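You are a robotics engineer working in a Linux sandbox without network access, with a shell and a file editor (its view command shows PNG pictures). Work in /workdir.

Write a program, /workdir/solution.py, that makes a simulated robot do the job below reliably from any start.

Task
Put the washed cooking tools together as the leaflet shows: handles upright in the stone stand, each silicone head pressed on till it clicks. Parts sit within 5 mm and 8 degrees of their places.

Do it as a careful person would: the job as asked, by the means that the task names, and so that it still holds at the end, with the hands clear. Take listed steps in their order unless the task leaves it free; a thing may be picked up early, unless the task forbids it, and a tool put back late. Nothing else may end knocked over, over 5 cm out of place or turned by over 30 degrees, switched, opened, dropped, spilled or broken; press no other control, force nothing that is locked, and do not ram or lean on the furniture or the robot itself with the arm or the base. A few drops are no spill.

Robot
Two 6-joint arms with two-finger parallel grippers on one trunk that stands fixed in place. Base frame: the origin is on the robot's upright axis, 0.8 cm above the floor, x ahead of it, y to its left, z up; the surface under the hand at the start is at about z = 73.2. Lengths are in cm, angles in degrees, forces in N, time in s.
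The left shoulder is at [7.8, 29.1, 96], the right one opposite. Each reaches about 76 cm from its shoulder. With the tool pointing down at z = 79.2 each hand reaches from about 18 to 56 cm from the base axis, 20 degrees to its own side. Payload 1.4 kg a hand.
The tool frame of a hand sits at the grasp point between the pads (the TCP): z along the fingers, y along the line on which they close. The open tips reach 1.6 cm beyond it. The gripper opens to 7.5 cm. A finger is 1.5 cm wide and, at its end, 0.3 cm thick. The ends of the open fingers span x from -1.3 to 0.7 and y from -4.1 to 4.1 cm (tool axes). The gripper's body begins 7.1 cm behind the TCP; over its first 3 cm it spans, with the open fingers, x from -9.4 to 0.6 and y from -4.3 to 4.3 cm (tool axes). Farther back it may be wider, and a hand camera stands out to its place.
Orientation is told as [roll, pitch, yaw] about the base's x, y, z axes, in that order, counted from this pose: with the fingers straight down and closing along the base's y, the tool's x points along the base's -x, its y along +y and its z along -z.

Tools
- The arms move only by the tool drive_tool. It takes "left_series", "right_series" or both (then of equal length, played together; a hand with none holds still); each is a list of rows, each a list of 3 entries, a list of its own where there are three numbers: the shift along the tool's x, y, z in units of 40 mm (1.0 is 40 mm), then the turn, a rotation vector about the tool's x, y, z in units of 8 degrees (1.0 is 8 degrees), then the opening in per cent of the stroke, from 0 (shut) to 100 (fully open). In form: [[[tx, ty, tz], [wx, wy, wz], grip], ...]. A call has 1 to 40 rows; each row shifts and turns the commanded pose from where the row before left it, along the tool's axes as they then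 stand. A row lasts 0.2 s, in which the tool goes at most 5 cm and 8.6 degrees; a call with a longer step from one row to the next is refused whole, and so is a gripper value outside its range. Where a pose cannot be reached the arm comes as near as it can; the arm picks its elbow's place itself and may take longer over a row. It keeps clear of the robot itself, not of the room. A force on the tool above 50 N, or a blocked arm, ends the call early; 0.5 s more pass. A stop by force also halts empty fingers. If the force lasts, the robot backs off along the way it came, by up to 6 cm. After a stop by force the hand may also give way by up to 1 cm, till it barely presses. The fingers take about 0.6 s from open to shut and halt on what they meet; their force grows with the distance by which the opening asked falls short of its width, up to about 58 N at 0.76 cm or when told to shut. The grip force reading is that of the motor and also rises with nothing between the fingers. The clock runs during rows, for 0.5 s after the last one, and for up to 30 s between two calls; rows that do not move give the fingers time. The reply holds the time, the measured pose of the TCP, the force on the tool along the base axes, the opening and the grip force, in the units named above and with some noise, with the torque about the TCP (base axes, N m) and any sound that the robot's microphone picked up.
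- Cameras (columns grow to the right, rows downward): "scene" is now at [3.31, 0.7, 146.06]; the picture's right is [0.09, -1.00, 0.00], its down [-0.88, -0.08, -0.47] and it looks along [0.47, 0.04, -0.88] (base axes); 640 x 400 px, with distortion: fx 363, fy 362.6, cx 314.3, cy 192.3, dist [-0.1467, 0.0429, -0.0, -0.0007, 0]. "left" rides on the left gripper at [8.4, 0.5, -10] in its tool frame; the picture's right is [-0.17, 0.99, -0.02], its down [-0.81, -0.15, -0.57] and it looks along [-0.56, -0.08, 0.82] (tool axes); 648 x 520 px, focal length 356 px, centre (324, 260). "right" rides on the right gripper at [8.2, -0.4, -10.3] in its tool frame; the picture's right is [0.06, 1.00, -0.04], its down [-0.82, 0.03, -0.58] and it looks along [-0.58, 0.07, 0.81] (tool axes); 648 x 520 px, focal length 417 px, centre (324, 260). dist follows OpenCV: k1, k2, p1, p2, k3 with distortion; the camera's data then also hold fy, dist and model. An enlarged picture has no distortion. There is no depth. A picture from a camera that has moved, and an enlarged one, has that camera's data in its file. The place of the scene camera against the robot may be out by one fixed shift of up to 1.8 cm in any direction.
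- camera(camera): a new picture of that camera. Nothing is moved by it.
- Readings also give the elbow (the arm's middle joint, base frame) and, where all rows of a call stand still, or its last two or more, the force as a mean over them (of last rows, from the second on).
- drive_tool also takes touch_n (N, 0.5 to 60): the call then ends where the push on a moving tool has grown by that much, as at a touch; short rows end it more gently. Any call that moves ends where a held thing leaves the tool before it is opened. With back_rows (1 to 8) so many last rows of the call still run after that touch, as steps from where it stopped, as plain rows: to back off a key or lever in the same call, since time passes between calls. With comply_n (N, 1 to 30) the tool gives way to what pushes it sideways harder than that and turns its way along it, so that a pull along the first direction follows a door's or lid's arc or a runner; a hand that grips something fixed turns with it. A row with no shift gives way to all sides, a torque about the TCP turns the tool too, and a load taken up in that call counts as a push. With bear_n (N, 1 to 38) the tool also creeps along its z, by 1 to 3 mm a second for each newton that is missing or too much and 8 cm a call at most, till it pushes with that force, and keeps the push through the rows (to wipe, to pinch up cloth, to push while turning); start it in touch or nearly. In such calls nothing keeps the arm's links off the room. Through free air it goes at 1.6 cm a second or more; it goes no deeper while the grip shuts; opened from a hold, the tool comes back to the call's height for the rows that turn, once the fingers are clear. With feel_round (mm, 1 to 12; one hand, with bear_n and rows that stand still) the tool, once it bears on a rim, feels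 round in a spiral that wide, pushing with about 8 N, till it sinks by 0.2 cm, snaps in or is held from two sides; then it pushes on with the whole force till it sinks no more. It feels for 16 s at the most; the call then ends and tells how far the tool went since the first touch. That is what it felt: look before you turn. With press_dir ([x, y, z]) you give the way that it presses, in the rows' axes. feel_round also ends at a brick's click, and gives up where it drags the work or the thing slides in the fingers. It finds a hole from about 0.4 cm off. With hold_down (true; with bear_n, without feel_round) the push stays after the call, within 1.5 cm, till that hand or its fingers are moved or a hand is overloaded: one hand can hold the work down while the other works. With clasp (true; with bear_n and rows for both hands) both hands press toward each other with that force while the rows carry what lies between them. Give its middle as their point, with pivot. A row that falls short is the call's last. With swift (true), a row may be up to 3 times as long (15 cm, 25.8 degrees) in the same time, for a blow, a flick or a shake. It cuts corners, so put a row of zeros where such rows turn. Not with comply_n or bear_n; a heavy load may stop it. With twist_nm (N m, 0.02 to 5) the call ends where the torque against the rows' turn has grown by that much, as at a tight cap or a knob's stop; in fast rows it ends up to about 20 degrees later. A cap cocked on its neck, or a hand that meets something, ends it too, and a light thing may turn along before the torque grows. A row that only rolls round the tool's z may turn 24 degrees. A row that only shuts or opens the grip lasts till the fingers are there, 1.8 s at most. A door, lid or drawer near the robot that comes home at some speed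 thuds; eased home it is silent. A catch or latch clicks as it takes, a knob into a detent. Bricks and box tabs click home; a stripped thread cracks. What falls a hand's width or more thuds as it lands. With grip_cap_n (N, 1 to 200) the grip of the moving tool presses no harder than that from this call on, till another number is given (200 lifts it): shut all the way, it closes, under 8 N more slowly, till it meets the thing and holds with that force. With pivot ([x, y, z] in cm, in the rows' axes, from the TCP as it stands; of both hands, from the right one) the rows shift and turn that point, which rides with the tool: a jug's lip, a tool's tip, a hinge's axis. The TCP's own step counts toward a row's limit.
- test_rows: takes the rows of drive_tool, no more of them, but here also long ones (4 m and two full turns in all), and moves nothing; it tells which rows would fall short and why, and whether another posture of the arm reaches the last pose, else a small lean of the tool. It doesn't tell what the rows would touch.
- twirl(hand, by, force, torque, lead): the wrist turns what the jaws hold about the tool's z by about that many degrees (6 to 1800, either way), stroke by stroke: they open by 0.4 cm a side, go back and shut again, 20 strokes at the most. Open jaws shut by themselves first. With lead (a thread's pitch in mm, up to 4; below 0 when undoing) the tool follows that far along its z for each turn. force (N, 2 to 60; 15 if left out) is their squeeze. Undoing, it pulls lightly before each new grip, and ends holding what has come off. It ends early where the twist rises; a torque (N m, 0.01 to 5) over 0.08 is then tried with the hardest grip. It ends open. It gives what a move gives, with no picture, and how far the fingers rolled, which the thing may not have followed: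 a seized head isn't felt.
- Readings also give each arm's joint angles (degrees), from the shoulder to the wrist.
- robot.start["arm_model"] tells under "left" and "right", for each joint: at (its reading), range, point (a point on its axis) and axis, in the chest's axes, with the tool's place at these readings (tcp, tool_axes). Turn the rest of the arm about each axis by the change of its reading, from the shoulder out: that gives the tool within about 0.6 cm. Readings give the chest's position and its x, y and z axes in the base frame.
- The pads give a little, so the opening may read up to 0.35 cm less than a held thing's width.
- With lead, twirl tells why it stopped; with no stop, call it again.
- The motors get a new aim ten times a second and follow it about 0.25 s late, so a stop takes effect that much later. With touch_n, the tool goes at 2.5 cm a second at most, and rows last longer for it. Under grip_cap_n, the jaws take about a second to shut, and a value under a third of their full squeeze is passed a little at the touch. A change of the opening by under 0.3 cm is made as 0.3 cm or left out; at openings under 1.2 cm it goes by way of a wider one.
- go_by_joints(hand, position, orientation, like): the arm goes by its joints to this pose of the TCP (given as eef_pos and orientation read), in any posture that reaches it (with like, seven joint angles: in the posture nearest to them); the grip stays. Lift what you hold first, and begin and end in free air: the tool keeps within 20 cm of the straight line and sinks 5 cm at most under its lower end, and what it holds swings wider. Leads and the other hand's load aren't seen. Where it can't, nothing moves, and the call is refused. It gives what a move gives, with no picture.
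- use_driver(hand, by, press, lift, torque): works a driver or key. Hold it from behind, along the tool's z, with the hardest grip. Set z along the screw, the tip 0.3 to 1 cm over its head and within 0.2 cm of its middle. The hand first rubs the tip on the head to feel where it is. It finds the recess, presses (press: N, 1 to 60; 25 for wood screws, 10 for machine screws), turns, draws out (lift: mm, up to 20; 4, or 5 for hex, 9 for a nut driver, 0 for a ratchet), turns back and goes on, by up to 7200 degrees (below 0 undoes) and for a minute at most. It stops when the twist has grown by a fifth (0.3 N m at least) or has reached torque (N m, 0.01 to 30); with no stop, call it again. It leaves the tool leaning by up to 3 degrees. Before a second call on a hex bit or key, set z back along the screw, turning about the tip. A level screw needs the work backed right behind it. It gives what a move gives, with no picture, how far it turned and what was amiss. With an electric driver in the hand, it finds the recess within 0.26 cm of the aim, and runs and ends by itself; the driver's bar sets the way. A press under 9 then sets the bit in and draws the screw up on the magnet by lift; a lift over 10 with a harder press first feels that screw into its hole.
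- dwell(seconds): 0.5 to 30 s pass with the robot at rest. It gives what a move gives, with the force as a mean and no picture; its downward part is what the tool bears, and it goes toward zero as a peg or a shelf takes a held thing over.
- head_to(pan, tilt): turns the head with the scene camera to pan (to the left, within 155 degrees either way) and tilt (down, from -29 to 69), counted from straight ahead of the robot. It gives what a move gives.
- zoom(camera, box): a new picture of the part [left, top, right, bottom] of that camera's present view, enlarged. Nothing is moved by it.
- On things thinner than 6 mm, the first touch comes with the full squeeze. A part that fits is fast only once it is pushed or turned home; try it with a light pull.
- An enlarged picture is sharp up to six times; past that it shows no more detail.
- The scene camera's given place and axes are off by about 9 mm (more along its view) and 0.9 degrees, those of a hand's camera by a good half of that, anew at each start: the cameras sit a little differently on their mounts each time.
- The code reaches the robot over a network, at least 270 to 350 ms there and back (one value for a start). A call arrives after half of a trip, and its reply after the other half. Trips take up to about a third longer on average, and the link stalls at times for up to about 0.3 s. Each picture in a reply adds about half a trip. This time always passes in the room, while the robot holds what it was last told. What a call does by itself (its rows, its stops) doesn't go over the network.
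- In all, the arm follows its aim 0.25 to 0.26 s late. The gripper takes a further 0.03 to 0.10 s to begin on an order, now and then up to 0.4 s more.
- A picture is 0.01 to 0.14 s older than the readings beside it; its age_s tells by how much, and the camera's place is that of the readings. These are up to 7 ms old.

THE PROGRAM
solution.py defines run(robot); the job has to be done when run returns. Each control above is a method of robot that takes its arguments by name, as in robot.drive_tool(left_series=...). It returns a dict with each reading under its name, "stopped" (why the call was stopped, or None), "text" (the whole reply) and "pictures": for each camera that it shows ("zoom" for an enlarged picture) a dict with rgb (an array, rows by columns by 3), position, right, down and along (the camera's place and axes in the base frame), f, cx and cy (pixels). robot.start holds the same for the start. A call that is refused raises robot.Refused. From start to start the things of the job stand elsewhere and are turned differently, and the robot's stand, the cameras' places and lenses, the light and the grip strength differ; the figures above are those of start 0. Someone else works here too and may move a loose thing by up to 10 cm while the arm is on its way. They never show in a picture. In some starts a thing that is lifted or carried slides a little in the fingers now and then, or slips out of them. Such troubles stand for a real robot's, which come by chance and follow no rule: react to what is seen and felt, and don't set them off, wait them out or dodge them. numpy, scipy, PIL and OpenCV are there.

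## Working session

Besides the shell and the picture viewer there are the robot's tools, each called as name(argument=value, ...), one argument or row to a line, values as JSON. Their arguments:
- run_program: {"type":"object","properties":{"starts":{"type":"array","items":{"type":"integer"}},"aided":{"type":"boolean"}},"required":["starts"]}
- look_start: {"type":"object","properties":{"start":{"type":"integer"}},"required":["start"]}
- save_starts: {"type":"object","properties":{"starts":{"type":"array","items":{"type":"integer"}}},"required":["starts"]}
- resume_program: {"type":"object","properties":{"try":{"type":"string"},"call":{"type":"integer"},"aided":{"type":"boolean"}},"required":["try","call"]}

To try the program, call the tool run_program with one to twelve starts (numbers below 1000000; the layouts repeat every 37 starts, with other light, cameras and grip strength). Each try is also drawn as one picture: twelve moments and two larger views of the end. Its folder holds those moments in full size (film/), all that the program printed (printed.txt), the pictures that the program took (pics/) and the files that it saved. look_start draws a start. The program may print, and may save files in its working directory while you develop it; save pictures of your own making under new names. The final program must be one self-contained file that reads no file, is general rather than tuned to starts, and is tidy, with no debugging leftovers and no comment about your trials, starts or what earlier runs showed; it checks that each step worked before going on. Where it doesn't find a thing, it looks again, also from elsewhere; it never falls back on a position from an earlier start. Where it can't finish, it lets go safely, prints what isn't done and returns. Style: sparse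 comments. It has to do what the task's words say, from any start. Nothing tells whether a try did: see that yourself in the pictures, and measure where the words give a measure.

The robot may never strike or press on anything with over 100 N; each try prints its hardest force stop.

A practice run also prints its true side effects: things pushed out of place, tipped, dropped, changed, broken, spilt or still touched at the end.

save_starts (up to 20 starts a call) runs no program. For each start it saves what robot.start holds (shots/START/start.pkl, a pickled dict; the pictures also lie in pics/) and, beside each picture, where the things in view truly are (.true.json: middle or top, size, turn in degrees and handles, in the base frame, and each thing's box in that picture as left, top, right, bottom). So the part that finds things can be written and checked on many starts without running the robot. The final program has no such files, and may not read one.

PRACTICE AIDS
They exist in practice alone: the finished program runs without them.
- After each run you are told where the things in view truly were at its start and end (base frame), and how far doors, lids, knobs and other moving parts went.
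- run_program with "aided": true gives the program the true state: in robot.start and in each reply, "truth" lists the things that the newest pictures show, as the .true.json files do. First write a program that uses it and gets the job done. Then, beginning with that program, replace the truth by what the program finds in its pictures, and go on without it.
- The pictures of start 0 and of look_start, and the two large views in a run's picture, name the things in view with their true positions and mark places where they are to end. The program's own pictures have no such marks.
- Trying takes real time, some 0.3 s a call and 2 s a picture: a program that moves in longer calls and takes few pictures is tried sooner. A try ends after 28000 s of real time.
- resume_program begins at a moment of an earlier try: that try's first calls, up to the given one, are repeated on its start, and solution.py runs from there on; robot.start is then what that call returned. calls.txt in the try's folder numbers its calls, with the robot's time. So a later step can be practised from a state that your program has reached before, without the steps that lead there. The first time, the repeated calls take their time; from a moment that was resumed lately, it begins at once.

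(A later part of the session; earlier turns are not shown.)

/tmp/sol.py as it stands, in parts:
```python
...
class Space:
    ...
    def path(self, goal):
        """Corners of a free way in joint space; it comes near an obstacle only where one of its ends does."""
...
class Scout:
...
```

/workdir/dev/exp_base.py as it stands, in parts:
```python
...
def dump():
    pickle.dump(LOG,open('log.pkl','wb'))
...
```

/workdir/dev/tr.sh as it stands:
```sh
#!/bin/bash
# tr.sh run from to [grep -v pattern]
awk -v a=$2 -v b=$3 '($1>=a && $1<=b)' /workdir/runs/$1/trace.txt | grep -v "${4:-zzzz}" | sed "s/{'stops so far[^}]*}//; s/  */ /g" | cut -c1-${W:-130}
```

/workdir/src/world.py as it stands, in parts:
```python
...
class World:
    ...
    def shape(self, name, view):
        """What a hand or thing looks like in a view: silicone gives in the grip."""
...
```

run_program(
  starts=[94,100,111,112,113,114,115,116,117,118,119,120],
)

```text
start 94: the program ran to its end; ended at 1045 s after 689 calls; force stops 0; side effects: none; picture: runs/029_start94/film.png
truly, at the start (base frame, cm): stone utensil stand middle [53.9, 8.8, 76.3], turned -151.0 degrees; beech handle middle [46.4, 48.5, 76.9], turned -47.0 degrees; beech handle middle [49.2, 43.9, 76.9], turned -42.0 degrees; beech handle middle [51.8, 40.3, 76.9], turned -50.0 degrees; beech handle middle [55.6, 36.8, 76.9], turned -49.0 degrees; pink spatula head middle [54.2, -26.4, 80.3], turned 106.0 degrees; green turner head middle [45.2, -20.0, 80.4], turned -90.0 degrees; yellow scraper head middle [54.4, -16.3, 76.0], turned -134.0 degrees; blue brush head middle [40.5, -34.0, 75.7], turned -157.0 degrees; pegged drying board middle [49.6, -24.5, 75.6], turned -90.0 degrees; ribbed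 drying board middle [51.7, 41.9, 75.3], turned -49.0 degrees
truly, at the end (base frame, cm): stone utensil stand middle [53.9, 8.8, 76.3], turned -151.0 degrees; beech handle middle [63.3, 14.0, 84.4], turned -151.0 degrees; beech handle middle [44.6, 3.6, 84.4], turned -150.0 degrees; beech handle middle [57.0, 10.6, 84.4], turned -150.0 degrees; beech handle middle [50.8, 7.0, 84.4], turned -151.0 degrees; pink spatula head middle [44.6, 3.6, 95.9], turned -151.0 degrees; green turner head middle [50.8, 7.0, 95.8], turned -151.0 degrees; yellow scraper head middle [57.0, 10.6, 95.7], turned -151.0 degrees; blue brush head middle [63.3, 14.0, 95.2], turned -152.0 degrees; ribbed drying board middle [51.7, 41.9, 75.3], turned -49.0 degrees; pegged drying board middle [49.6, -24.5, 75.6], turned -90.0 degrees
Setback: the left arm does not reach
All four tools are put together.
calls 689 pics 256 robot 1042.5 real 1525 cpu 83

start 100: the program ran to its end; ended at 963 s after 676 calls; force stops 0; side effects: none; picture: runs/029_start100/film.png
truly, at the start (base frame, cm): stone utensil stand middle [43.5, 7.3, 76.4], turned -37.0 degrees; beech handle middle [47.7, 43.5, 77.2], turned 91.0 degrees; beech handle middle [48.9, 37.6, 77.2], turned 100.0 degrees; beech handle middle [47.9, 31.6, 77.0], turned -80.0 degrees; beech handle middle [52.3, 27.6, 77.1], turned 91.0 degrees; pink spatula head middle [45.0, -29.7, 80.2], turned -93.0 degrees; green turner head middle [36.9, -19.6, 80.3], turned -99.0 degrees; yellow scraper head middle [43.4, -14.8, 75.8], turned 155.0 degrees; blue brush head middle [39.9, -34.4, 76.1], turned -23.0 degrees; pegged drying board middle [40.5, -24.5, 75.8], turned -99.0 degrees; ribbed drying board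 middle [49.8, 35.4, 75.5], turned -80.0 degrees
truly, at the end (base frame, cm): stone utensil stand middle [43.5, 7.3, 76.4], turned -37.0 degrees; beech handle middle [35.4, 13.5, 84.1], turned 143.0 degrees; beech handle middle [40.8, 9.3, 84.1], turned 142.0 degrees; beech handle middle [51.6, 1.2, 84.1], turned 143.0 degrees; beech handle middle [46.2, 5.3, 84.1], turned 142.0 degrees; pink spatula head middle [51.6, 1.2, 95.0], turned -36.0 degrees; green turner head middle [46.2, 5.3, 95.1], turned -38.0 degrees; yellow scraper head middle [40.8, 9.3, 95.0], turned 142.0 degrees; blue brush head middle [35.4, 13.5, 94.6], turned 144.0 degrees; pegged drying board middle [40.6, -24.5, 75.8], turned -99.0 degrees; ribbed drying board middle [49.8, 35.4, 75.5], turned -80.0 degrees
All four tools are put together.
calls 676 pics 246 robot 961.3 real 1419 cpu 80

start 111: the program ran to its end; ended at 913 s after 633 calls; force stops 0; side effects: none; picture: runs/029_start111/film.png
truly, at the start (base frame, cm): stone utensil stand middle [50.0, -0.1, 75.3], turned -101.0 degrees; beech handle middle [39.6, 44.2, 76.1], turned -56.0 degrees; beech handle middle [44.0, 39.5, 76.1], turned -74.0 degrees; beech handle middle [45.6, 35.3, 76.1], turned -71.0 degrees; beech handle middle [45.8, 29.0, 76.1], turned -84.0 degrees; pink spatula head middle [40.9, -42.5, 79.4], turned 56.0 degrees; green turner head middle [38.4, -28.4, 79.5], turned -114.0 degrees; yellow scraper head middle [40.0, -38.7, 75.0], turned 124.0 degrees; blue brush head middle [35.5, -21.1, 74.5], turned -87.0 degrees; pegged drying board middle [40.7, -34.5, 74.6], turned -114.0 degrees; ribbed drying board middle [44.2, 37.6, 74.3], turned -67.0 degrees; leaflet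 middle [70.9, 0.9, 86.4], turned -84.0 degrees
truly, at the end (base frame, cm): stone utensil stand middle [50.0, -0.1, 75.3], turned -101.0 degrees; beech handle middle [52.1, 10.8, 83.6], turned -101.0 degrees; beech handle middle [50.7, 3.5, 83.6], turned -101.0 degrees; beech handle middle [49.3, -3.8, 83.6], turned -99.0 degrees; beech handle middle [47.9, -11.0, 83.6], turned -100.0 degrees; pink spatula head middle [47.9, -11.0, 95.4], turned 80.0 degrees; green turner head middle [49.3, -3.8, 95.5], turned -96.0 degrees; yellow scraper head middle [50.7, 3.5, 95.4], turned 80.0 degrees; blue brush head middle [52.1, 10.8, 94.9], turned -102.0 degrees; pegged drying board middle [40.6, -34.6, 74.6], turned -114.0 degrees; ribbed drying board middle [44.2, 37.6, 74.3], turned -67.0 degrees
All four tools are put together.
calls 633 pics 225 robot 911.0 real 1389 cpu 82

start 112: the program ran to its end; ended at 1033 s after 687 calls; force stops 0; side effects: none; picture: runs/029_start112/film.png
truly, at the start (base frame, cm): stone utensil stand middle [48.0, -1.0, 76.5], turned -52.0 degrees; beech handle middle [47.0, 45.5, 77.2], turned 78.0 degrees; beech handle middle [46.1, 41.2, 77.2], turned 78.0 degrees; beech handle middle [45.2, 36.9, 77.2], turned 78.0 degrees; beech handle middle [44.7, 31.2, 77.2], turned -88.0 degrees; pink spatula head middle [51.8, -29.9, 80.2], turned 95.0 degrees; green turner head middle [42.7, -22.3, 80.2], turned -85.0 degrees; yellow scraper head middle [57.7, -28.8, 75.7], turned -68.0 degrees; blue brush head middle [48.0, -34.1, 76.3], turned 164.0 degrees; pegged drying board middle [47.3, -26.1, 75.8], turned -85.0 degrees; ribbed drying board middle [46.2, 38.8, 75.6], turned -102.0 degrees
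truly, at the end (base frame, cm): stone utensil stand middle [48.0, -1.0, 76.5], turned -52.0 degrees; beech handle middle [46.0, 1.6, 84.0], turned -52.0 degrees; beech handle middle [54.1, -8.9, 84.0], turned 129.0 degrees; beech handle middle [50.0, -3.7, 84.0], turned 129.0 degrees; beech handle middle [41.8, 6.8, 84.0], turned 127.0 degrees; pink spatula head middle [54.1, -8.9, 94.7], turned 129.0 degrees; green turner head middle [50.0, -3.7, 94.7], turned -51.0 degrees; yellow scraper head middle [45.9, 1.6, 94.6], turned -53.0 degrees; blue brush head middle [41.8, 6.8, 94.2], turned 127.0 degrees; ribbed drying board middle [46.2, 38.8, 75.6], turned -102.0 degrees; pegged drying board middle [47.3, -26.1, 75.8], turned -85.0 degrees
Setback: handle 1 has slid in the fingers
All four tools are put together.
calls 687 pics 247 robot 1031.1 real 1523 cpu 86

start 113: the program ran to its end; ended at 957 s after 658 calls; force stops 0; side effects: none; picture: runs/029_start113/film.png
truly, at the start (base frame, cm): stone utensil stand middle [42.8, 6.5, 75.6], turned 171.0 degrees; beech handle middle [46.1, 42.5, 76.3], turned -93.0 degrees; beech handle middle [44.5, 37.2, 76.3], turned -96.0 degrees; beech handle middle [44.1, 32.0, 76.3], turned -92.0 degrees; beech handle middle [43.2, 27.0, 76.3], turned -98.0 degrees; pink spatula head middle [52.0, -27.2, 79.7], turned 118.0 degrees; green turner head middle [38.8, -24.0, 79.7], turned -65.0 degrees; yellow scraper head middle [45.9, -17.0, 75.3], turned 92.0 degrees; blue brush head middle [46.6, -30.2, 75.5], turned 177.0 degrees; pegged drying board middle [44.8, -26.2, 74.9], turned -65.0 degrees; ribbed drying board middle [44.6, 34.8, 74.6], turned -96.0 degrees
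truly, at the end (base frame, cm): stone utensil stand middle [42.8, 6.5, 75.6], turned 171.0 degrees; beech handle middle [53.6, 4.7, 83.8], turned 171.0 degrees; beech handle middle [46.4, 5.9, 83.8], turned 170.0 degrees; beech handle middle [32.0, 8.2, 83.8], turned 171.0 degrees; beech handle middle [39.2, 7.1, 83.8], turned -5.0 degrees; pink spatula head middle [32.0, 8.2, 95.5], turned 171.0 degrees; green turner head middle [39.2, 7.1, 95.6], turned -4.0 degrees; yellow scraper head middle [46.4, 5.9, 95.4], turned 170.0 degrees; blue brush head middle [53.6, 4.7, 94.9], turned 171.0 degrees; ribbed drying board middle [44.6, 34.8, 74.6], turned -96.0 degrees; pegged drying board middle [45.5, -26.2, 74.9], turned -64.0 degrees
All four tools are put together.
calls 658 pics 228 robot 955.1 real 1424 cpu 84

start 114: the program ran to its end; ended at 1048 s after 680 calls; force stops 0; side effects: none; picture: runs/029_start114/film.png
truly, at the start (base frame, cm): stone utensil stand middle [44.3, 7.9, 76.3], turned 25.0 degrees; beech handle middle [45.5, 44.1, 77.0], turned -72.0 degrees; beech handle middle [48.0, 40.0, 77.0], turned -69.0 degrees; beech handle middle [50.6, 35.1, 77.0], turned -64.0 degrees; beech handle middle [51.5, 31.1, 77.0], turned -62.0 degrees; pink spatula head middle [52.4, -22.1, 80.3], turned 115.0 degrees; green turner head middle [38.8, -19.3, 80.4], turned -68.0 degrees; yellow scraper head middle [43.6, -11.9, 75.9], turned -104.0 degrees; blue brush head middle [57.5, -27.2, 75.4], turned -158.0 degrees; pegged drying board middle [44.7, -21.8, 75.6], turned -68.0 degrees; ribbed drying board middle [48.8, 37.0, 75.3], turned -62.0 degrees
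truly, at the end (base frame, cm): stone utensil stand middle [44.3, 7.9, 76.3], turned 25.0 degrees; beech handle middle [54.1, 12.5, 84.4], turned -153.0 degrees; beech handle middle [41.0, 6.3, 84.4], turned -154.0 degrees; beech handle middle [47.6, 9.4, 84.4], turned -155.0 degrees; beech handle middle [34.5, 3.2, 84.4], turned -155.0 degrees; pink spatula head middle [54.1, 12.5, 95.9], turned -153.0 degrees; green turner head middle [47.6, 9.4, 96.0], turned 24.0 degrees; yellow scraper head middle [41.0, 6.3, 95.9], turned -155.0 degrees; blue brush head middle [34.5, 3.2, 95.4], turned -155.0 degrees; ribbed drying board middle [48.8, 37.0, 75.3], turned -62.0 degrees; pegged drying board middle [44.6, -21.6, 75.6], turned -68.0 degrees
All four tools are put together.
calls 680 pics 242 robot 1045.1 real 1516 cpu 97

start 115: the program ran to its end; ended at 1158 s after 758 calls; force stops 0; side effects: none; picture: runs/029_start115/film.png
truly, at the start (base frame, cm): stone utensil stand middle [48.3, 9.3, 76.5], turned -35.0 degrees; beech handle middle [51.5, 52.4, 77.1], turned -103.0 degrees; beech handle middle [49.7, 47.5, 77.1], turned -111.0 degrees; beech handle middle [48.4, 41.8, 77.1], turned -112.0 degrees; beech handle middle [44.3, 37.5, 77.1], turned -108.0 degrees; pink spatula head middle [46.6, -28.1, 80.7], turned 55.0 degrees; green turner head middle [44.8, -15.0, 80.7], turned -127.0 degrees; yellow scraper head middle [44.1, -24.8, 76.2], turned -43.0 degrees; blue brush head middle [39.3, -16.8, 76.2], turned -127.0 degrees; pegged drying board middle [45.7, -21.5, 75.8], turned -127.0 degrees; ribbed drying board middle [48.1, 45.8, 75.4], turned -110.0 degrees
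truly, at the end (base frame, cm): stone utensil stand middle [48.3, 9.3, 76.5], turned -35.0 degrees; beech handle middle [51.3, 7.1, 84.9], turned -35.0 degrees; beech handle middle [39.0, 15.7, 84.9], turned 144.0 degrees; beech handle middle [57.4, 2.9, 84.9], turned -34.0 degrees; beech handle middle [45.1, 11.4, 84.9], turned 145.0 degrees; pink spatula head middle [39.0, 15.7, 96.9], turned 143.0 degrees; green turner head middle [45.1, 11.4, 97.0], turned -35.0 degrees; yellow scraper head middle [51.3, 7.1, 96.9], turned 146.0 degrees; blue brush head middle [57.4, 2.8, 96.3], turned 145.0 degrees; ribbed drying board middle [48.1, 45.8, 75.4], turned -110.0 degrees; pegged drying board middle [46.2, -21.7, 75.8], turned -127.0 degrees
Setback: stopped in row 7 (right hand): the held thing left the tool
All four tools are put together.
calls 758 pics 265 robot 1155.3 real 1657 cpu 107

start 116: the program ran to its end; ended at 1186 s after 796 calls; force stops 0; side effects: none; picture: runs/029_start116/film.png
truly, at the start (base frame, cm): stone utensil stand middle [43.9, 14.2, 75.8], turned 171.0 degrees; beech handle middle [46.3, 56.3, 76.5], turned -96.0 degrees; beech handle middle [41.7, 52.8, 76.4], turned -105.0 degrees; beech handle middle [43.7, 47.0, 76.5], turned -99.0 degrees; beech handle middle [43.5, 41.2, 76.5], turned -92.0 degrees; pink spatula head middle [52.8, -18.2, 79.6], turned 89.0 degrees; green turner head middle [42.8, -11.3, 79.6], turned -93.0 degrees; yellow scraper head middle [47.5, -11.2, 75.5], turned -39.0 degrees; blue brush head middle [37.4, -16.6, 75.1], turned 99.0 degrees; pegged drying board middle [46.9, -15.8, 75.1], turned -93.0 degrees; ribbed drying board middle [44.6, 50.2, 74.9], turned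 -101.0 degrees
truly, at the end (base frame, cm): stone utensil stand middle [43.9, 14.2, 75.8], turned 171.0 degrees; beech handle middle [33.9, 15.7, 83.4], turned -7.0 degrees; beech handle middle [54.0, 12.6, 83.4], turned 171.0 degrees; beech handle middle [47.3, 13.6, 83.4], turned -9.0 degrees; beech handle middle [40.6, 14.7, 83.4], turned 171.0 degrees; pink spatula head middle [33.9, 15.7, 94.3], turned 172.0 degrees; green turner head middle [40.5, 14.7, 94.4], turned -9.0 degrees; yellow scraper head middle [47.3, 13.6, 94.3], turned 171.0 degrees; blue brush head middle [54.0, 12.6, 93.8], turned 172.0 degrees; ribbed drying board middle [44.6, 50.2, 74.9], turned -101.0 degrees; pegged drying board middle [46.9, -15.7, 75.1], turned -93.0 degrees
Setback: blue has slid in the fingers
Setback: blue has slid in the fingers
Setback: blue has slid in the fingers
Setback: blue is laid down, to be taken up afresh
Setback: blue has slid in the fingers
Setback: blue has slid in the fingers
All four tools are put together.
calls 796 pics 308 robot 1183.5 real 1740 cpu 116

start 117: the program ran to its end; ended at 1093 s after 711 calls; force stops 0; side effects: none; picture: runs/029_start117/film.png
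truly, at the start (base frame, cm): stone utensil stand middle [43.6, 13.3, 75.8], turned 74.0 degrees; beech handle middle [45.1, 50.0, 76.7], turned -88.0 degrees; beech handle middle [45.9, 46.4, 76.7], turned 98.0 degrees; beech handle middle [46.6, 41.6, 76.7], turned 98.0 degrees; beech handle middle [47.4, 35.8, 76.7], turned 90.0 degrees; pink spatula head middle [52.2, -18.0, 79.7], turned -91.0 degrees; green turner head middle [40.2, -12.5, 79.8], turned -76.0 degrees; yellow scraper head middle [45.2, -8.9, 75.5], turned 13.0 degrees; blue brush head middle [36.7, -17.9, 75.3], turned 155.0 degrees; ribbed drying board middle [46.7, 44.0, 74.9], turned -82.0 degrees; pegged drying board middle [45.5, -15.7, 75.1], turned -76.0 degrees; leaflet middle [73.6, 22.2, 87.0], turned -86.0 degrees
truly, at the end (base frame, cm): stone utensil stand middle [43.6, 13.3, 75.8], turned 74.0 degrees; beech handle middle [46.5, 23.3, 83.7], turned -106.0 degrees; beech handle middle [44.6, 16.6, 83.7], turned -106.0 degrees; beech handle middle [40.6, 3.1, 83.7], turned -106.0 degrees; beech handle middle [42.6, 9.9, 83.7], turned -107.0 degrees; pink spatula head middle [40.6, 3.1, 94.9], turned -107.0 degrees; green turner head middle [42.6, 9.9, 95.0], turned -107.0 degrees; yellow scraper head middle [44.6, 16.6, 94.9], turned -106.0 degrees; blue brush head middle [46.5, 23.4, 94.4], turned 74.0 degrees; ribbed drying board middle [46.7, 44.0, 74.9], turned -82.0 degrees; pegged drying board middle [45.5, -15.7, 75.1], turned -76.0 degrees
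All four tools are put together.
calls 711 pics 246 robot 1090.2 real 1621 cpu 127

start 118: the program ran to its end; ended at 1138 s after 366 calls; force stops 0; side effects: none; picture: runs/029_start118/film.png
truly, at the start (base frame, cm): stone utensil stand middle [45.3, -2.0, 76.6], turned 24.0 degrees; beech handle middle [46.0, 46.0, 77.5], turned -109.0 degrees; beech handle middle [44.8, 40.7, 77.5], turned 74.0 degrees; beech handle middle [46.1, 34.7, 77.5], turned 64.0 degrees; beech handle middle [41.6, 29.5, 77.5], turned 60.0 degrees; pink spatula head middle [36.6, -35.5, 80.5], turned 55.0 degrees; green turner head middle [33.7, -26.1, 80.5], turned -113.0 degrees; yellow scraper head middle [41.9, -25.4, 76.3], turned -143.0 degrees; blue brush head middle [26.9, -36.1, 76.5], turned -126.0 degrees; pegged drying board middle [36.0, -31.8, 76.0], turned -113.0 degrees; ribbed drying board middle [44.5, 38.0, 75.8], turned -106.0 degrees
truly, at the end (base frame, cm): stone utensil stand middle [45.3, -2.0, 76.6], turned 24.0 degrees; beech handle middle [46.0, 46.0, 77.5], turned -109.0 degrees; beech handle middle [44.8, 40.7, 77.5], turned 74.0 degrees; beech handle middle [46.1, 34.7, 77.5], turned 64.0 degrees; beech handle middle [41.6, 29.5, 77.5], turned 60.0 degrees; pink spatula head middle [36.6, -35.5, 80.5], turned 55.0 degrees; green turner head middle [33.7, -26.1, 80.5], turned -113.0 degrees; yellow scraper head middle [41.9, -25.4, 76.3], turned -143.0 degrees; blue brush head middle [26.9, -36.1, 76.5], turned -126.0 degrees; pegged drying board middle [36.0, -31.8, 76.0], turned -113.0 degrees; ribbed drying board middle [44.5, 38.0, 75.8], turned -106.0 degrees; checked napkin middle [62.3, -57.6, 76.7],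 its own corners [[69.4, -56.4, 75.6], [64.9, -64.9, 74.7], [55.7, -56.8, 74.7], [64.8, -46.7, 75.0]], 17% lying open
Setback: not where it was: handle 1, handle 2, handle 3
Setback: not where it was: handle 1, handle 2, handle 3
Setback: not where it was: handle 1, handle 2, handle 3
Setback: not where it was: handle 1, handle 2, handle 3
Setback: not where it was: handle 1, handle 2, handle 3
Setback: not where it was: handle 1, handle 2, handle 3
Setback: not where it was: handle 1, handle 2, handle 3
Setback: not where it was: handle 1, handle 2
Setback: not where it was: handle 1, handle 2, handle 3
Setback: not where it was: handle 1, handle 2, handle 3
Not fitted: handle 1, handle 2, handle 3, handle 4, pink, green, yellow, blue
calls 366 pics 209 robot 1137.2 real 1659 cpu 666

start 119: the program ran to its end; ended at 1081 s after 749 calls; force stops 0; side effects: none; picture: runs/029_start119/film.png
truly, at the start (base frame, cm): stone utensil stand middle [50.2, -0.3, 75.8], turned 161.0 degrees; beech handle middle [46.2, 46.4, 76.7], turned -80.0 degrees; beech handle middle [47.6, 41.0, 76.7], turned -80.0 degrees; beech handle middle [47.0, 37.0, 76.7], turned -74.0 degrees; beech handle middle [49.5, 29.5, 76.7], turned -91.0 degrees; pink spatula head middle [55.7, -33.0, 79.6], turned 116.0 degrees; green turner head middle [45.6, -24.2, 79.6], turned -76.0 degrees; yellow scraper head middle [48.8, -20.7, 75.4], turned -87.0 degrees; blue brush head middle [42.4, -34.3, 74.9], turned 19.0 degrees; ribbed drying board middle [47.4, 38.2, 74.9], turned -75.0 degrees; pegged drying board middle [50.7, -27.4, 75.1], turned -76.0 degrees
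truly, at the end (base frame, cm): stone utensil stand middle [50.2, -0.3, 75.8], turned 161.0 degrees; beech handle middle [40.5, 2.9, 83.4], turned -18.0 degrees; beech handle middle [60.0, -3.6, 83.4], turned 161.0 degrees; beech handle middle [53.5, -1.4, 83.4], turned 162.0 degrees; beech handle middle [47.0, 0.8, 83.4], turned 161.0 degrees; pink spatula head middle [40.5, 2.9, 94.4], turned 162.0 degrees; green turner head middle [46.9, 0.8, 94.4], turned -19.0 degrees; yellow scraper head middle [53.5, -1.4, 94.3], turned 163.0 degrees; blue brush head middle [60.0, -3.6, 93.8], turned 163.0 degrees; ribbed drying board middle [47.4, 38.2, 74.9], turned -75.0 degrees; pegged drying board middle [50.8, -27.4, 75.1], turned -76.0 degrees
Setback: blue has slid in the fingers
Setback: blue is not home yet
All four tools are put together.
calls 749 pics 268 robot 1078.7 real 1578 cpu 90

start 120: the program ran to its end; ended at 1173 s after 777 calls; force stops 0; side effects: none; picture: runs/029_start120/film.png
truly, at the start (base frame, cm): stone utensil stand middle [59.3, -2.5, 76.7], turned 72.0 degrees; beech handle middle [47.7, 35.2, 77.3], turned -55.0 degrees; beech handle middle [51.8, 32.4, 77.3], turned -62.0 degrees; beech handle middle [53.5, 29.2, 77.3], turned -57.0 degrees; pink spatula head middle [58.4, -34.7, 80.5], turned 78.0 degrees; green turner head middle [50.2, -25.8, 80.5], turned -100.0 degrees; yellow scraper head middle [44.7, -22.7, 75.8], turned -28.0 degrees; blue brush head middle [52.8, -31.7, 76.5], turned 7.0 degrees; ribbed drying board middle [53.4, 30.9, 75.7], turned -56.0 degrees; pegged drying board middle [53.7, -30.7, 76.0], turned -100.0 degrees
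truly, at the end (base frame, cm): stone utensil stand middle [59.3, -2.5, 76.7], turned 72.0 degrees; beech handle middle [62.6, 7.3, 84.3], turned -108.0 degrees; beech handle middle [58.2, -5.7, 84.3], turned -110.0 degrees; beech handle middle [60.3, 0.7, 84.3], turned -109.0 degrees; beech handle middle [56.1, -12.2, 84.3], turned -108.0 degrees; pink spatula head middle [56.1, -12.2, 95.2], turned 72.0 degrees; green turner head middle [58.2, -5.7, 95.3], turned 70.0 degrees; yellow scraper head middle [60.3, 0.7, 95.2], turned -111.0 degrees; blue brush head middle [62.5, 7.3, 94.7], turned 74.0 degrees; ribbed drying board middle [53.4, 30.9, 75.7], turned -56.0 degrees; pegged drying board middle [54.2, -30.6, 76.0], turned -100.0 degrees
Setback: green is not home yet
Setback: the right arm does not reach
All four tools are put together.
calls 777 pics 271 robot 1170.4 real 1740 cpu 102
```

```bash
cd /workdir && W=150 sh dev/tr.sh 029_start118 0 125 "LEAN\| \. " | head -90; ls runs/029_start118/fits | head -40 | tr '\n' ' '
```

```text
 0 0 WITHDRAW
 0 0 SURVEY
 0 0 fit left l170:0.98 S2
 0 0 fit right r170:0.98 S3
 0 0 FIND_STAND
 7 8 fit stand s147:1.00 s93:1.00 S1
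 7 8 AT stand [44.38 -0.83 77.5 ] -154.9
 8 8 fit leaflet s170:0.75 S1
 18 34 fit stand l153:0.62 S32
 18 34 AT stand [46.79 -0.41 77.43] -155.9
 18 34 fit stand l145:0.87 S10
 18 34 AT stand [47.58 -0.55 75.51] -155.9
 18 34 fit stand l93:0.91 S12
 18 34 AT stand [47.55 -0.61 76.23] -155.9
 18 34 fit stand l155:0.63 S8
 18 34 AT stand [47.42 -0.62 76.82] -156.1
 18 34 fit stand l144:0.71 S13
 18 34 AT stand [47.13 -0.59 77.68] -156.2
 29 63 fit stand r161:1.00 S3
 29 63 AT stand [46.67 -0.93 77.85] -156.3
 29 63 fit stand r152:1.00 S1
 29 63 AT stand [46.69 -0.98 77.75] -156.3
 29 63 fit stand r119:0.98 S3
 29 63 AT stand [46.73 -0.98 77.59] -156.0
 29 63 fit stand r146:1.00 S3
 29 63 AT stand [46.73 -0.99 77.6 ] -156.1
 29 63 fit stand r156:0.99 S1
 29 63 AT stand [46.74 -0.99 77.58] -156.1
 30 67 FIND_PARTS ('handle 1', 'handle 2', 'handle 3', 'handle 4', 'pink', 'green', 'yellow', 'blue')
 41 102 fit handle 2 s98:0.95 s117:0.97 l138:0.37 l138:0.82 l154:0.64 S49
 41 102 fit handle 2 l161:0.65 l139:0.89 l162:0.57 s118:0.96 s99:0.96 S99
 41 102 fit handle 2 s98:0.96 s117:0.97 l132:0.73 l165:0.54 S23
 41 102 fit handle 2 s98:0.96 s116:0.98 l144:0.34 l135:0.72 l161:0.52 S39
 41 102 fit handle 2 l162:0.68 l139:0.78 l138:0.40 s117:0.68 s90:0.82 S36
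 41 102 fit handle 2 s96:0.96 s117:0.97 l134:0.71 l163:0.53 S24
 41 102 fit handle 3 s120:0.94 l126:0.47 l162:0.33 l151:0.33 S28
 41 102 fit handle 3 l162:0.67 l155:0.81 l124:0.60 s117:0.36 S82
 41 102 fit handle 3 l158:0.65 l159:0.82 l155:0.66 S77
 41 102 fit handle 3 s115:0.96 l126:0.43 l161:0.34 l151:0.37 S24
 41 102 fit handle 3 l155:0.66 l158:0.86 l119:0.99 s116:0.29 S75
 41 102 fit handle 3 l158:0.66 l153:0.98 l118:0.97 S75
 48 137 fit pink s96:0.96 r124:0.99 r168:0.98 r121:0.99 S10
 48 137 fit green s80:1.00 s96:0.97 r148:0.98 r140:0.95 r162:0.98 S4
 48 137 fit yellow s82:0.98 s72:0.97 r47:0.98 r107:0.98 r106:0.98 S3
 48 137 fit blue s95:0.95 r107:0.99 r111:0.98 r96:1.00 S2
 48 137 fit board s84:0.96 s101:0.97 r80:0.99 r90:0.99 r100:1.00 S25
 48 137 AT board [ 37.42 -31.08 74.31] 67.7
 59 176 fit handle 1 l136:0.98 l157:0.98 l137:0.99 l139:0.99 S4
 59 176 fit handle 2 l81:0.96 l145:0.99 l135:0.98 l153:0.95 l102:0.99 S7
 59 176 fit handle 3 l59:0.76 l130:0.99 l161:0.98 l163:0.96 l155:0.98 S4
 59 176 fit handle 4 l126:0.66 l135:0.99 l162:1.00 l156:0.92 l138:0.96 S4
 59 176 PICK handle 1
 61 186 fit handle 1 s117:0.50 S45
 61 186 fit handle 1 s115:0.55 S20
 61 186 fit handle 1 s111:0.46 S8
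 61 186 fit handle 2 s117:0.16 S2
 61 186 fit handle 2 s117:0.28 S18
 61 186 fit handle 2 s119:0.47 S16
 61 186 fit handle 3 s117:0.41 S18
 61 186 fit handle 3 s119:0.48 S8
 61 186 fit handle 3 s121:0.41 S2
 61 186 fit handle 4 s114:0.32 S14
 61 186 fit handle 4 s112:0.59 S30
 61 186 fit handle 4 s116:0.70 S16
 61 186 TROUBLE not where it was: handle 1, handle 2, handle 3
 61 186 WITHDRAW
 61 186 CATCH_UP
 65 186 fit stand s144:1.00 s103:1.00 s138:1.00 S1
 65 186 AT stand [46.62 -0.87 77.36] -156.2
 65 186 fit handle 4 s93:0.83 s114:0.72 s83:0.84 S1
 65 186 fit handle 4 s83:0.84 s114:0.72 s93:0.83 S1
 65 186 fit handle 4 s100:0.97 s116:0.97 s90:0.98 S14
 65 186 fit pink s96:0.98 s42:0.94 S1
 65 186 fit green s82:0.99 s97:0.97 s105:0.96 S2
 65 186 fit yellow s81:1.00 s73:0.96 s76:0.99 S0
 65 186 fit blue s95:0.98 S2
 65 186 FIND_PARTS ['handle 1', 'handle 2', 'handle 3']
 76 212 fit handle 1 s64:0.97 s110:0.99 l142:0.31 l123:0.29 l140:0.27 S35
 76 212 fit handle 1 l155:0.51 l159:0.47 l157:0.46 s112:0.40 s49:0.44 S104
 76 212 fit handle 1 s64:0.97 s113:1.00 l143:0.32 l120:0.29 S20
 76 212 fit handle 1 s69:0.98 s113:0.81 l119:0.40 l98:0.17 l150:0.24 S8
 76 212 fit handle 1 l151:0.39 l111:0.22 l141:0.32 s116:0.59 s47:0.61 S65
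 76 212 fit handle 1 s68:0.98 s110:0.80 l119:0.41 l143:0.24 S4
 76 212 fit handle 3 s113:0.93 l154:0.40 l160:0.43 l152:0.41 S45
 76 212 fit handle 3 l157:0.48 l165:0.65 l161:0.36 s118:0.62 S58
 76 212 fit handle 3 s112:0.94 l166:0.45 l155:0.39 S31
 87 254 fit handle 1 l126:0.98 l147:0.99 l129:1.00 l129:1.00 S2
 87 254 fit handle 2 l52:0.95 l147:0.97 l135:1.00 l138:0.92 l112:1.00 S3
 87 254 fit handle 3 l45:1.00 l80:0.98 l93:1.00 l113:0.91 l112:0.90 S3
 87 254 PICK handle 1
0000_left.jpg 0000_right.jpg 0007_stand.jpg 0008_leaflet.jpg 0018_stand.jpg 0029_stand.jpg 0041_handle2.jpg 0041_handle3.jpg 0048_blue.jpg 0048_board.jpg 0048_green.jpg 0048_pink.jpg 0048_yellow.jpg 0059_handle1.jpg 0059_handle2.jpg 0059_handle3.jpg 0059_handle4.jpg 0061_handle1.jpg 0061_handle2.jpg 0061_handle3.jpg 0061_handle4.jpg 0065_blue.jpg 0065_green.jpg 0065_handle4.jpg 0065_pink.jpg 0065_stand.jpg 0065_yellow.jpg 0076_handle1.jpg 0076_handle3.jpg 0087_handle1.jpg 0087_handle2.jpg 0087_handle3.jpg 0089_handle1.jpg 0089_handle2.jpg 0089_handle3.jpg 0089_handle4.jpg 0093_blue.jpg 0093_green.jpg 0093_handle4.jpg 0093_pink.jpg 
```

View /workdir/runs/029_start118/fits/0018_stand.jpg

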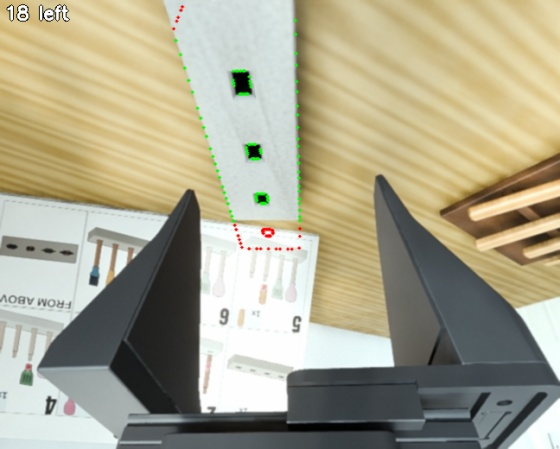

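```bash
cd /workdir && for d in runs/02[1-9]_start*; do echo -n "$(basename $d) "; awk '$1>8 && $1<36' $d/trace.txt | grep "fit stand [lr]" | awk '{split($5,a,":"); printf "%s%s/%s ", substr($5,1,1), a[2], substr($6,2)}'; echo; done | awk '{m=1; for(i=2;i<=NF;i++){q=substr($i,2,4)+0; if(q<m)m=q}; if(m<0.9) print}'; ls -d runs/02[1-9]_start* | wc -l
```

```text
021_start18 l1.00/3 l0.95/2 l1.00/0 l0.97/2 l1.00/2 r1.00/5 r1.00/2 r0.87/4 r0.99/4 r1.00/2 
021_start19 l0.96/5 l1.00/3 l1.00/2 l1.00/6 l1.00/4 r0.99/3 r0.89/2 r1.00/0 r1.00/3 r1.00/3 
022_start19 l0.95/6 l1.00/3 l1.00/1 l1.00/5 l0.89/1 r1.00/2 r0.89/2 r1.00/3 r0.99/3 r1.00/2 
022_start44 l1.00/9 l0.99/6 l0.99/1 l1.00/1 l1.00/1 r0.83/1 r0.99/2 r0.98/1 r1.00/1 r0.96/0 
023_start19 r0.86/3 
025_start22 l0.99/2 l0.97/1 l0.85/4 l1.00/2 l0.98/3 r1.00/1 r0.99/1 r1.00/1 r1.00/3 r1.00/1 
025_start24 l0.99/5 l0.89/1 l0.88/5 l0.99/2 l0.97/3 r0.99/2 r0.82/1 r0.98/1 r1.00/3 r1.00/2 
026_start57 l1.00/1 l0.88/3 l1.00/2 l0.91/2 l1.00/4 r1.00/3 r1.00/1 r1.00/3 r1.00/0 r0.92/2 
026_start80 l0.32/3 l0.94/9 l1.00/8 l1.00/6 l0.94/1 r1.00/5 r1.00/2 r1.00/1 r1.00/2 r1.00/1 
026_start81 l0.43/7 l0.25/20 l1.00/10 l0.99/2 l1.00/3 r0.95/1 r0.96/3 r1.00/2 r1.00/1 r1.00/3 
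027_start80 l0.38/1 l0.95/9 l1.00/9 l0.99/6 l0.94/2 r1.00/5 r1.00/2 r1.00/1 r1.00/1 r1.00/1 
027_start83 l1.00/3 l0.89/2 l0.99/3 l1.00/1 l1.00/2 r0.99/3 r1.00/0 r1.00/1 r0.98/1 r0.98/1 
027_start85 l1.00/1 l0.99/2 l1.00/1 l0.99/1 l0.99/0 r1.00/7 r1.00/3 r0.99/1 r1.00/2 r0.89/1 
028_start85 l1.00/1 l0.98/4 l0.98/2 l1.00/2 l0.99/0 r0.99/7 r1.00/2 r0.98/2 r1.00/1 r0.87/2 
028_start90 l0.99/3 l1.00/2 l0.97/1 l1.00/4 l0.99/2 r0.99/2 r1.00/2 r1.00/8 r0.99/2 r0.87/2 
028_start99 l1.00/2 l0.87/0 l0.99/1 l1.00/2 l1.00/2 r1.00/3 r0.99/2 r0.99/2 r1.00/1 r1.00/1 
029_start115 l1.00/1 l0.89/2 l1.00/2 l1.00/2 l1.00/1 r0.99/4 r0.98/1 r0.99/2 r0.99/2 r1.00/3 
029_start117 l1.00/9 l1.00/4 l1.00/4 l1.00/3 l0.77/3 r1.00/5 r1.00/1 r1.00/0 r1.00/0 r1.00/1 
029_start118 l0.62/32 l0.87/10 l0.91/12 l0.63/8 l0.71/13 r1.00/3 r1.00/1 r0.98/3 r1.00/3 r0.99/1 
029_start119 l1.00/2 l1.00/0 l0.88/2 l1.00/1 l1.00/2 r0.99/1 r1.00/0 r1.00/3 r1.00/2 r0.99/2 
85
```

```bash
cd /workdir && cat > dev/c5.py <<'EOF'
"""replay the survey; pickle world and views before each arm's calibration"""
import sys,pickle,os,copy
own='/workdir/old/v'+sys.argv[1][:3];sys.path[:0]=[own]
import job,scout,find,wrap,numpy as np
from job import *
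t0=Scout.tour;cases=[]
def tour(s,hand,targets,count,*a):
    v=t0(s,hand,targets,count,*a)
    if count==5:
        cases.append(copy.deepcopy((s.world,hand,v)))
        print('C',sys.argv[1],hand,' '.join('%.2f/%.0f'%(f.quality,f.surprise) for f in (Fit(s.world,[x],'stand') for x in v)),flush=True)
        if len(cases)==2:
            if len(sys.argv)>2: pickle.dump(cases,open(f'/workdir/view/cal_{sys.argv[1]}.pkl','wb'))
            os._exit(0)
    return v
Scout.tour=tour
d='/workdir/view/rp_'+sys.argv[1];os.makedirs(d,exist_ok=True)
wrap.go(None,d,f'/workdir/runs/{sys.argv[1]}/log.pkl',None,False)
EOF
export OMP_NUM_THREADS=1; rm -f view/pd_022* view/pd_025*; echo 029_start118 026_start80 026_start81 029_start117 | tr ' ' '\n' | xargs -P2 -I{} python dev/c5.py {} save;  ls runs | grep -E "^02[89]" | grep -v 118 | xargs -P2 -I{} python dev/c5.py {} | awk '{m=1; for(i=4;i<=NF;i++){q=substr($i,1,4)+0; if(q<m)m=q}; n++; if(m<0.8) print} END{print n}'
```

```text
C 029_start118 left 0.62/32 1.00/12 1.00/13 0.48/6 1.00/12
C 026_start80 left 0.32/3 0.94/9 1.00/13 0.94/14 0.94/12
C 029_start118 right 1.00/3 1.00/3 0.99/4 1.00/3 0.99/3
C 026_start80 right 1.00/5 0.86/5 1.00/5 1.00/5 1.00/5
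C 026_start81 left 0.43/7 0.25/20 1.00/10 0.99/9 1.00/10
C 029_start117 left 1.00/9 1.00/9 0.65/31 1.00/10 0.78/9
C 026_start81 right 0.95/1 0.96/1 1.00/1 1.00/1 1.00/1
C 029_start117 right 1.00/5 1.00/5 1.00/5 1.00/5 1.00/5
C 028_start93 left 0.99/6 0.99/7 1.00/7 0.73/11 0.99/5
C 029_start111 right 1.00/4 1.00/4 0.31/3 1.00/4 1.00/4
C 029_start117 left 1.00/9 1.00/9 0.65/31 1.00/10 0.78/9
C 029_start119 left 1.00/2 1.00/2 0.88/2 0.42/10 1.00/3
46
```

```bash
cd /workdir && grep -n "TROUBLE\|TAKE\|GRIP\|ENTER\|PUT_DOWN\|fit blue\|HOLD \|SEARCH" runs/029_start116/trace.txt | sed -n '/TAKE [a-z]* blue/,$p' | cut -d: -f2- | sed 's/  */ /g' | awk '/fit blue/{if($1==p && c++>=3) next; if($1!=p){c=1}; p=$1} {print}' | head -70
```

```text
 593 869 TAKE right blue w4.1/60d
 596 872 fit blue r166:1.00 s104:0.94 S2
 601 878 fit blue r167:0.97 s99:0.95 S1
 612 894 GRIP width 3.96 read 3.45 force 54
 615 896 fit blue r108:0.72 s71:0.80 S19
 615 896 fit blue s70:0.65 r108:0.58 S5
 615 896 fit blue r109:0.73 s69:0.81 S17
 615 896 HOLD [ 0.13 -0.02 -0.58] [0.1 9.9 1.6]
 615 896 ENTER blue
 622 908 fit blue r113:0.81 s59:0.48 l128:0.63 S25
 622 908 fit blue l113:0.67 s44:0.70 r122:0.66 S26
 622 908 fit blue r112:0.80 s59:0.48 l122:0.64 S21
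 622 908 SEARCH_HAND blue
 627 918 fit blue l111:0.78 r117:0.67 s37:0.55 S29
 627 918 fit blue s45:0.46 r116:0.73 l126:0.67 S25
 627 918 fit blue l99:0.77 r120:0.62 s28:0.67 S20
 627 918 TROUBLE blue has slid in the fingers
 632 921 ENTER blue
 640 934 fit blue r106:0.76 s40:0.71 l134:0.67 S9
 640 934 fit blue l132:0.69 s41:0.67 r106:0.76 S10
 640 934 fit blue r106:0.74 s41:0.71 l133:0.69 S9
 640 934 HOLD [ 0.13 -0.01 -0.38] [-4.1 -2.1 -1. ]
 648 944 fit blue r109:0.68 s36:0.73 l136:0.71 S10
 648 944 fit blue l132:0.70 s36:0.74 r109:0.68 S10
 648 944 fit blue r111:0.67 s36:0.68 l131:0.71 S5
 648 944 SEARCH_HAND blue
 653 954 fit blue l113:0.74 r116:0.70 s27:0.72 S11
 653 954 fit blue s26:0.76 r112:0.68 l114:0.75 S11
 653 954 fit blue l112:0.77 r113:0.68 s30:0.66 S10
 653 954 TROUBLE blue has slid in the fingers
 658 962 ENTER blue
 665 973 fit blue r124:0.69 s38:0.72 l133:0.67 S4
 665 973 fit blue l135:0.67 s38:0.75 r124:0.68 S4
 665 973 fit blue r126:0.68 s39:0.74 l134:0.66 S4
 665 973 SEARCH_HAND blue
 670 982 fit blue l123:0.76 r125:0.68 s25:0.77 S5
 670 982 fit blue s26:0.77 r127:0.68 l123:0.76 S5
 670 982 fit blue l124:0.77 r127:0.67 s28:0.71 S5
 670 982 TROUBLE blue has slid in the fingers
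 675 989 PUT_DOWN blue
 689 1017 TROUBLE blue is laid down, to be taken up afresh
 705 1043 fit blue s91:0.99 r119:0.96 r131:0.98 r133:0.94 S5
 707 1049 fit blue s88:0.98 S1
 708 1052 TAKE right blue w1.1/90d
 711 1054 fit blue r170:0.92 s84:0.89 S4
 715 1058 fit blue r170:0.91 s36:0.86 S3
 721 1067 GRIP width 2.54 read 2.41 force 54
 724 1070 fit blue r73:0.73 s33:0.54 S2
 724 1070 fit blue s36:0.48 r73:0.74 S2
 724 1070 fit blue r71:0.75 s37:0.53 S1
 724 1070 SEARCH_HAND blue
 728 1077 fit blue l82:0.78 r79:0.67 s30:0.52 S25
 728 1077 fit blue s27:0.53 r70:0.74 l43:0.60 S3
 728 1077 fit blue l73:0.82 r78:0.68 s32:0.51 S22
 728 1077 TROUBLE blue has slid in the fingers
 736 1097 TAKE left blue t1.2/150u
 740 1101 fit blue r108:0.34 s44:0.36 l56:0.37 S14
 740 1101 fit blue l19:0.55 s8:0.00 r42:0.80 S20
 740 1101 fit blue l27:0.55 r43:0.76 S22
 740 1101 SEARCH_HAND blue
 745 1112 fit blue l42:0.50 r62:0.56 s31:0.34 S23
 745 1112 fit blue s16:0.38 r49:0.78 l6:0.00 S6
 745 1112 fit blue s18:0.42 r57:0.65 S8
 745 1112 TROUBLE blue has slid in the fingers
 750 1118 ENTER blue
 757 1132 fit blue r60:0.42 s109:0.99 l153:0.83 S13
 757 1132 fit blue l151:0.83 s108:1.00 r60:0.46 S13
 757 1132 fit blue l150:0.82 s111:1.00 S9
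 757 1132 HOLD [-0.37 -0. 0.33] [ 0.1 -0.5 0.5]
 762 1140 fit blue r46:0.43 s103:0.99 l135:0.89 S7
```

```bash
cd /workdir && python - <<'EOF'
import cv2,numpy as np
ims=[cv2.imread(f'runs/029_start116/fits/{n}_blue.jpg') for n in ('0640','0670','0728','0740')]
cv2.imwrite('view/m.png',np.vstack([cv2.resize(i,(1500,int(i.shape[0]*1500/i.shape[1]))) for i in ims]))
EOF
```

```text
(no output)
```

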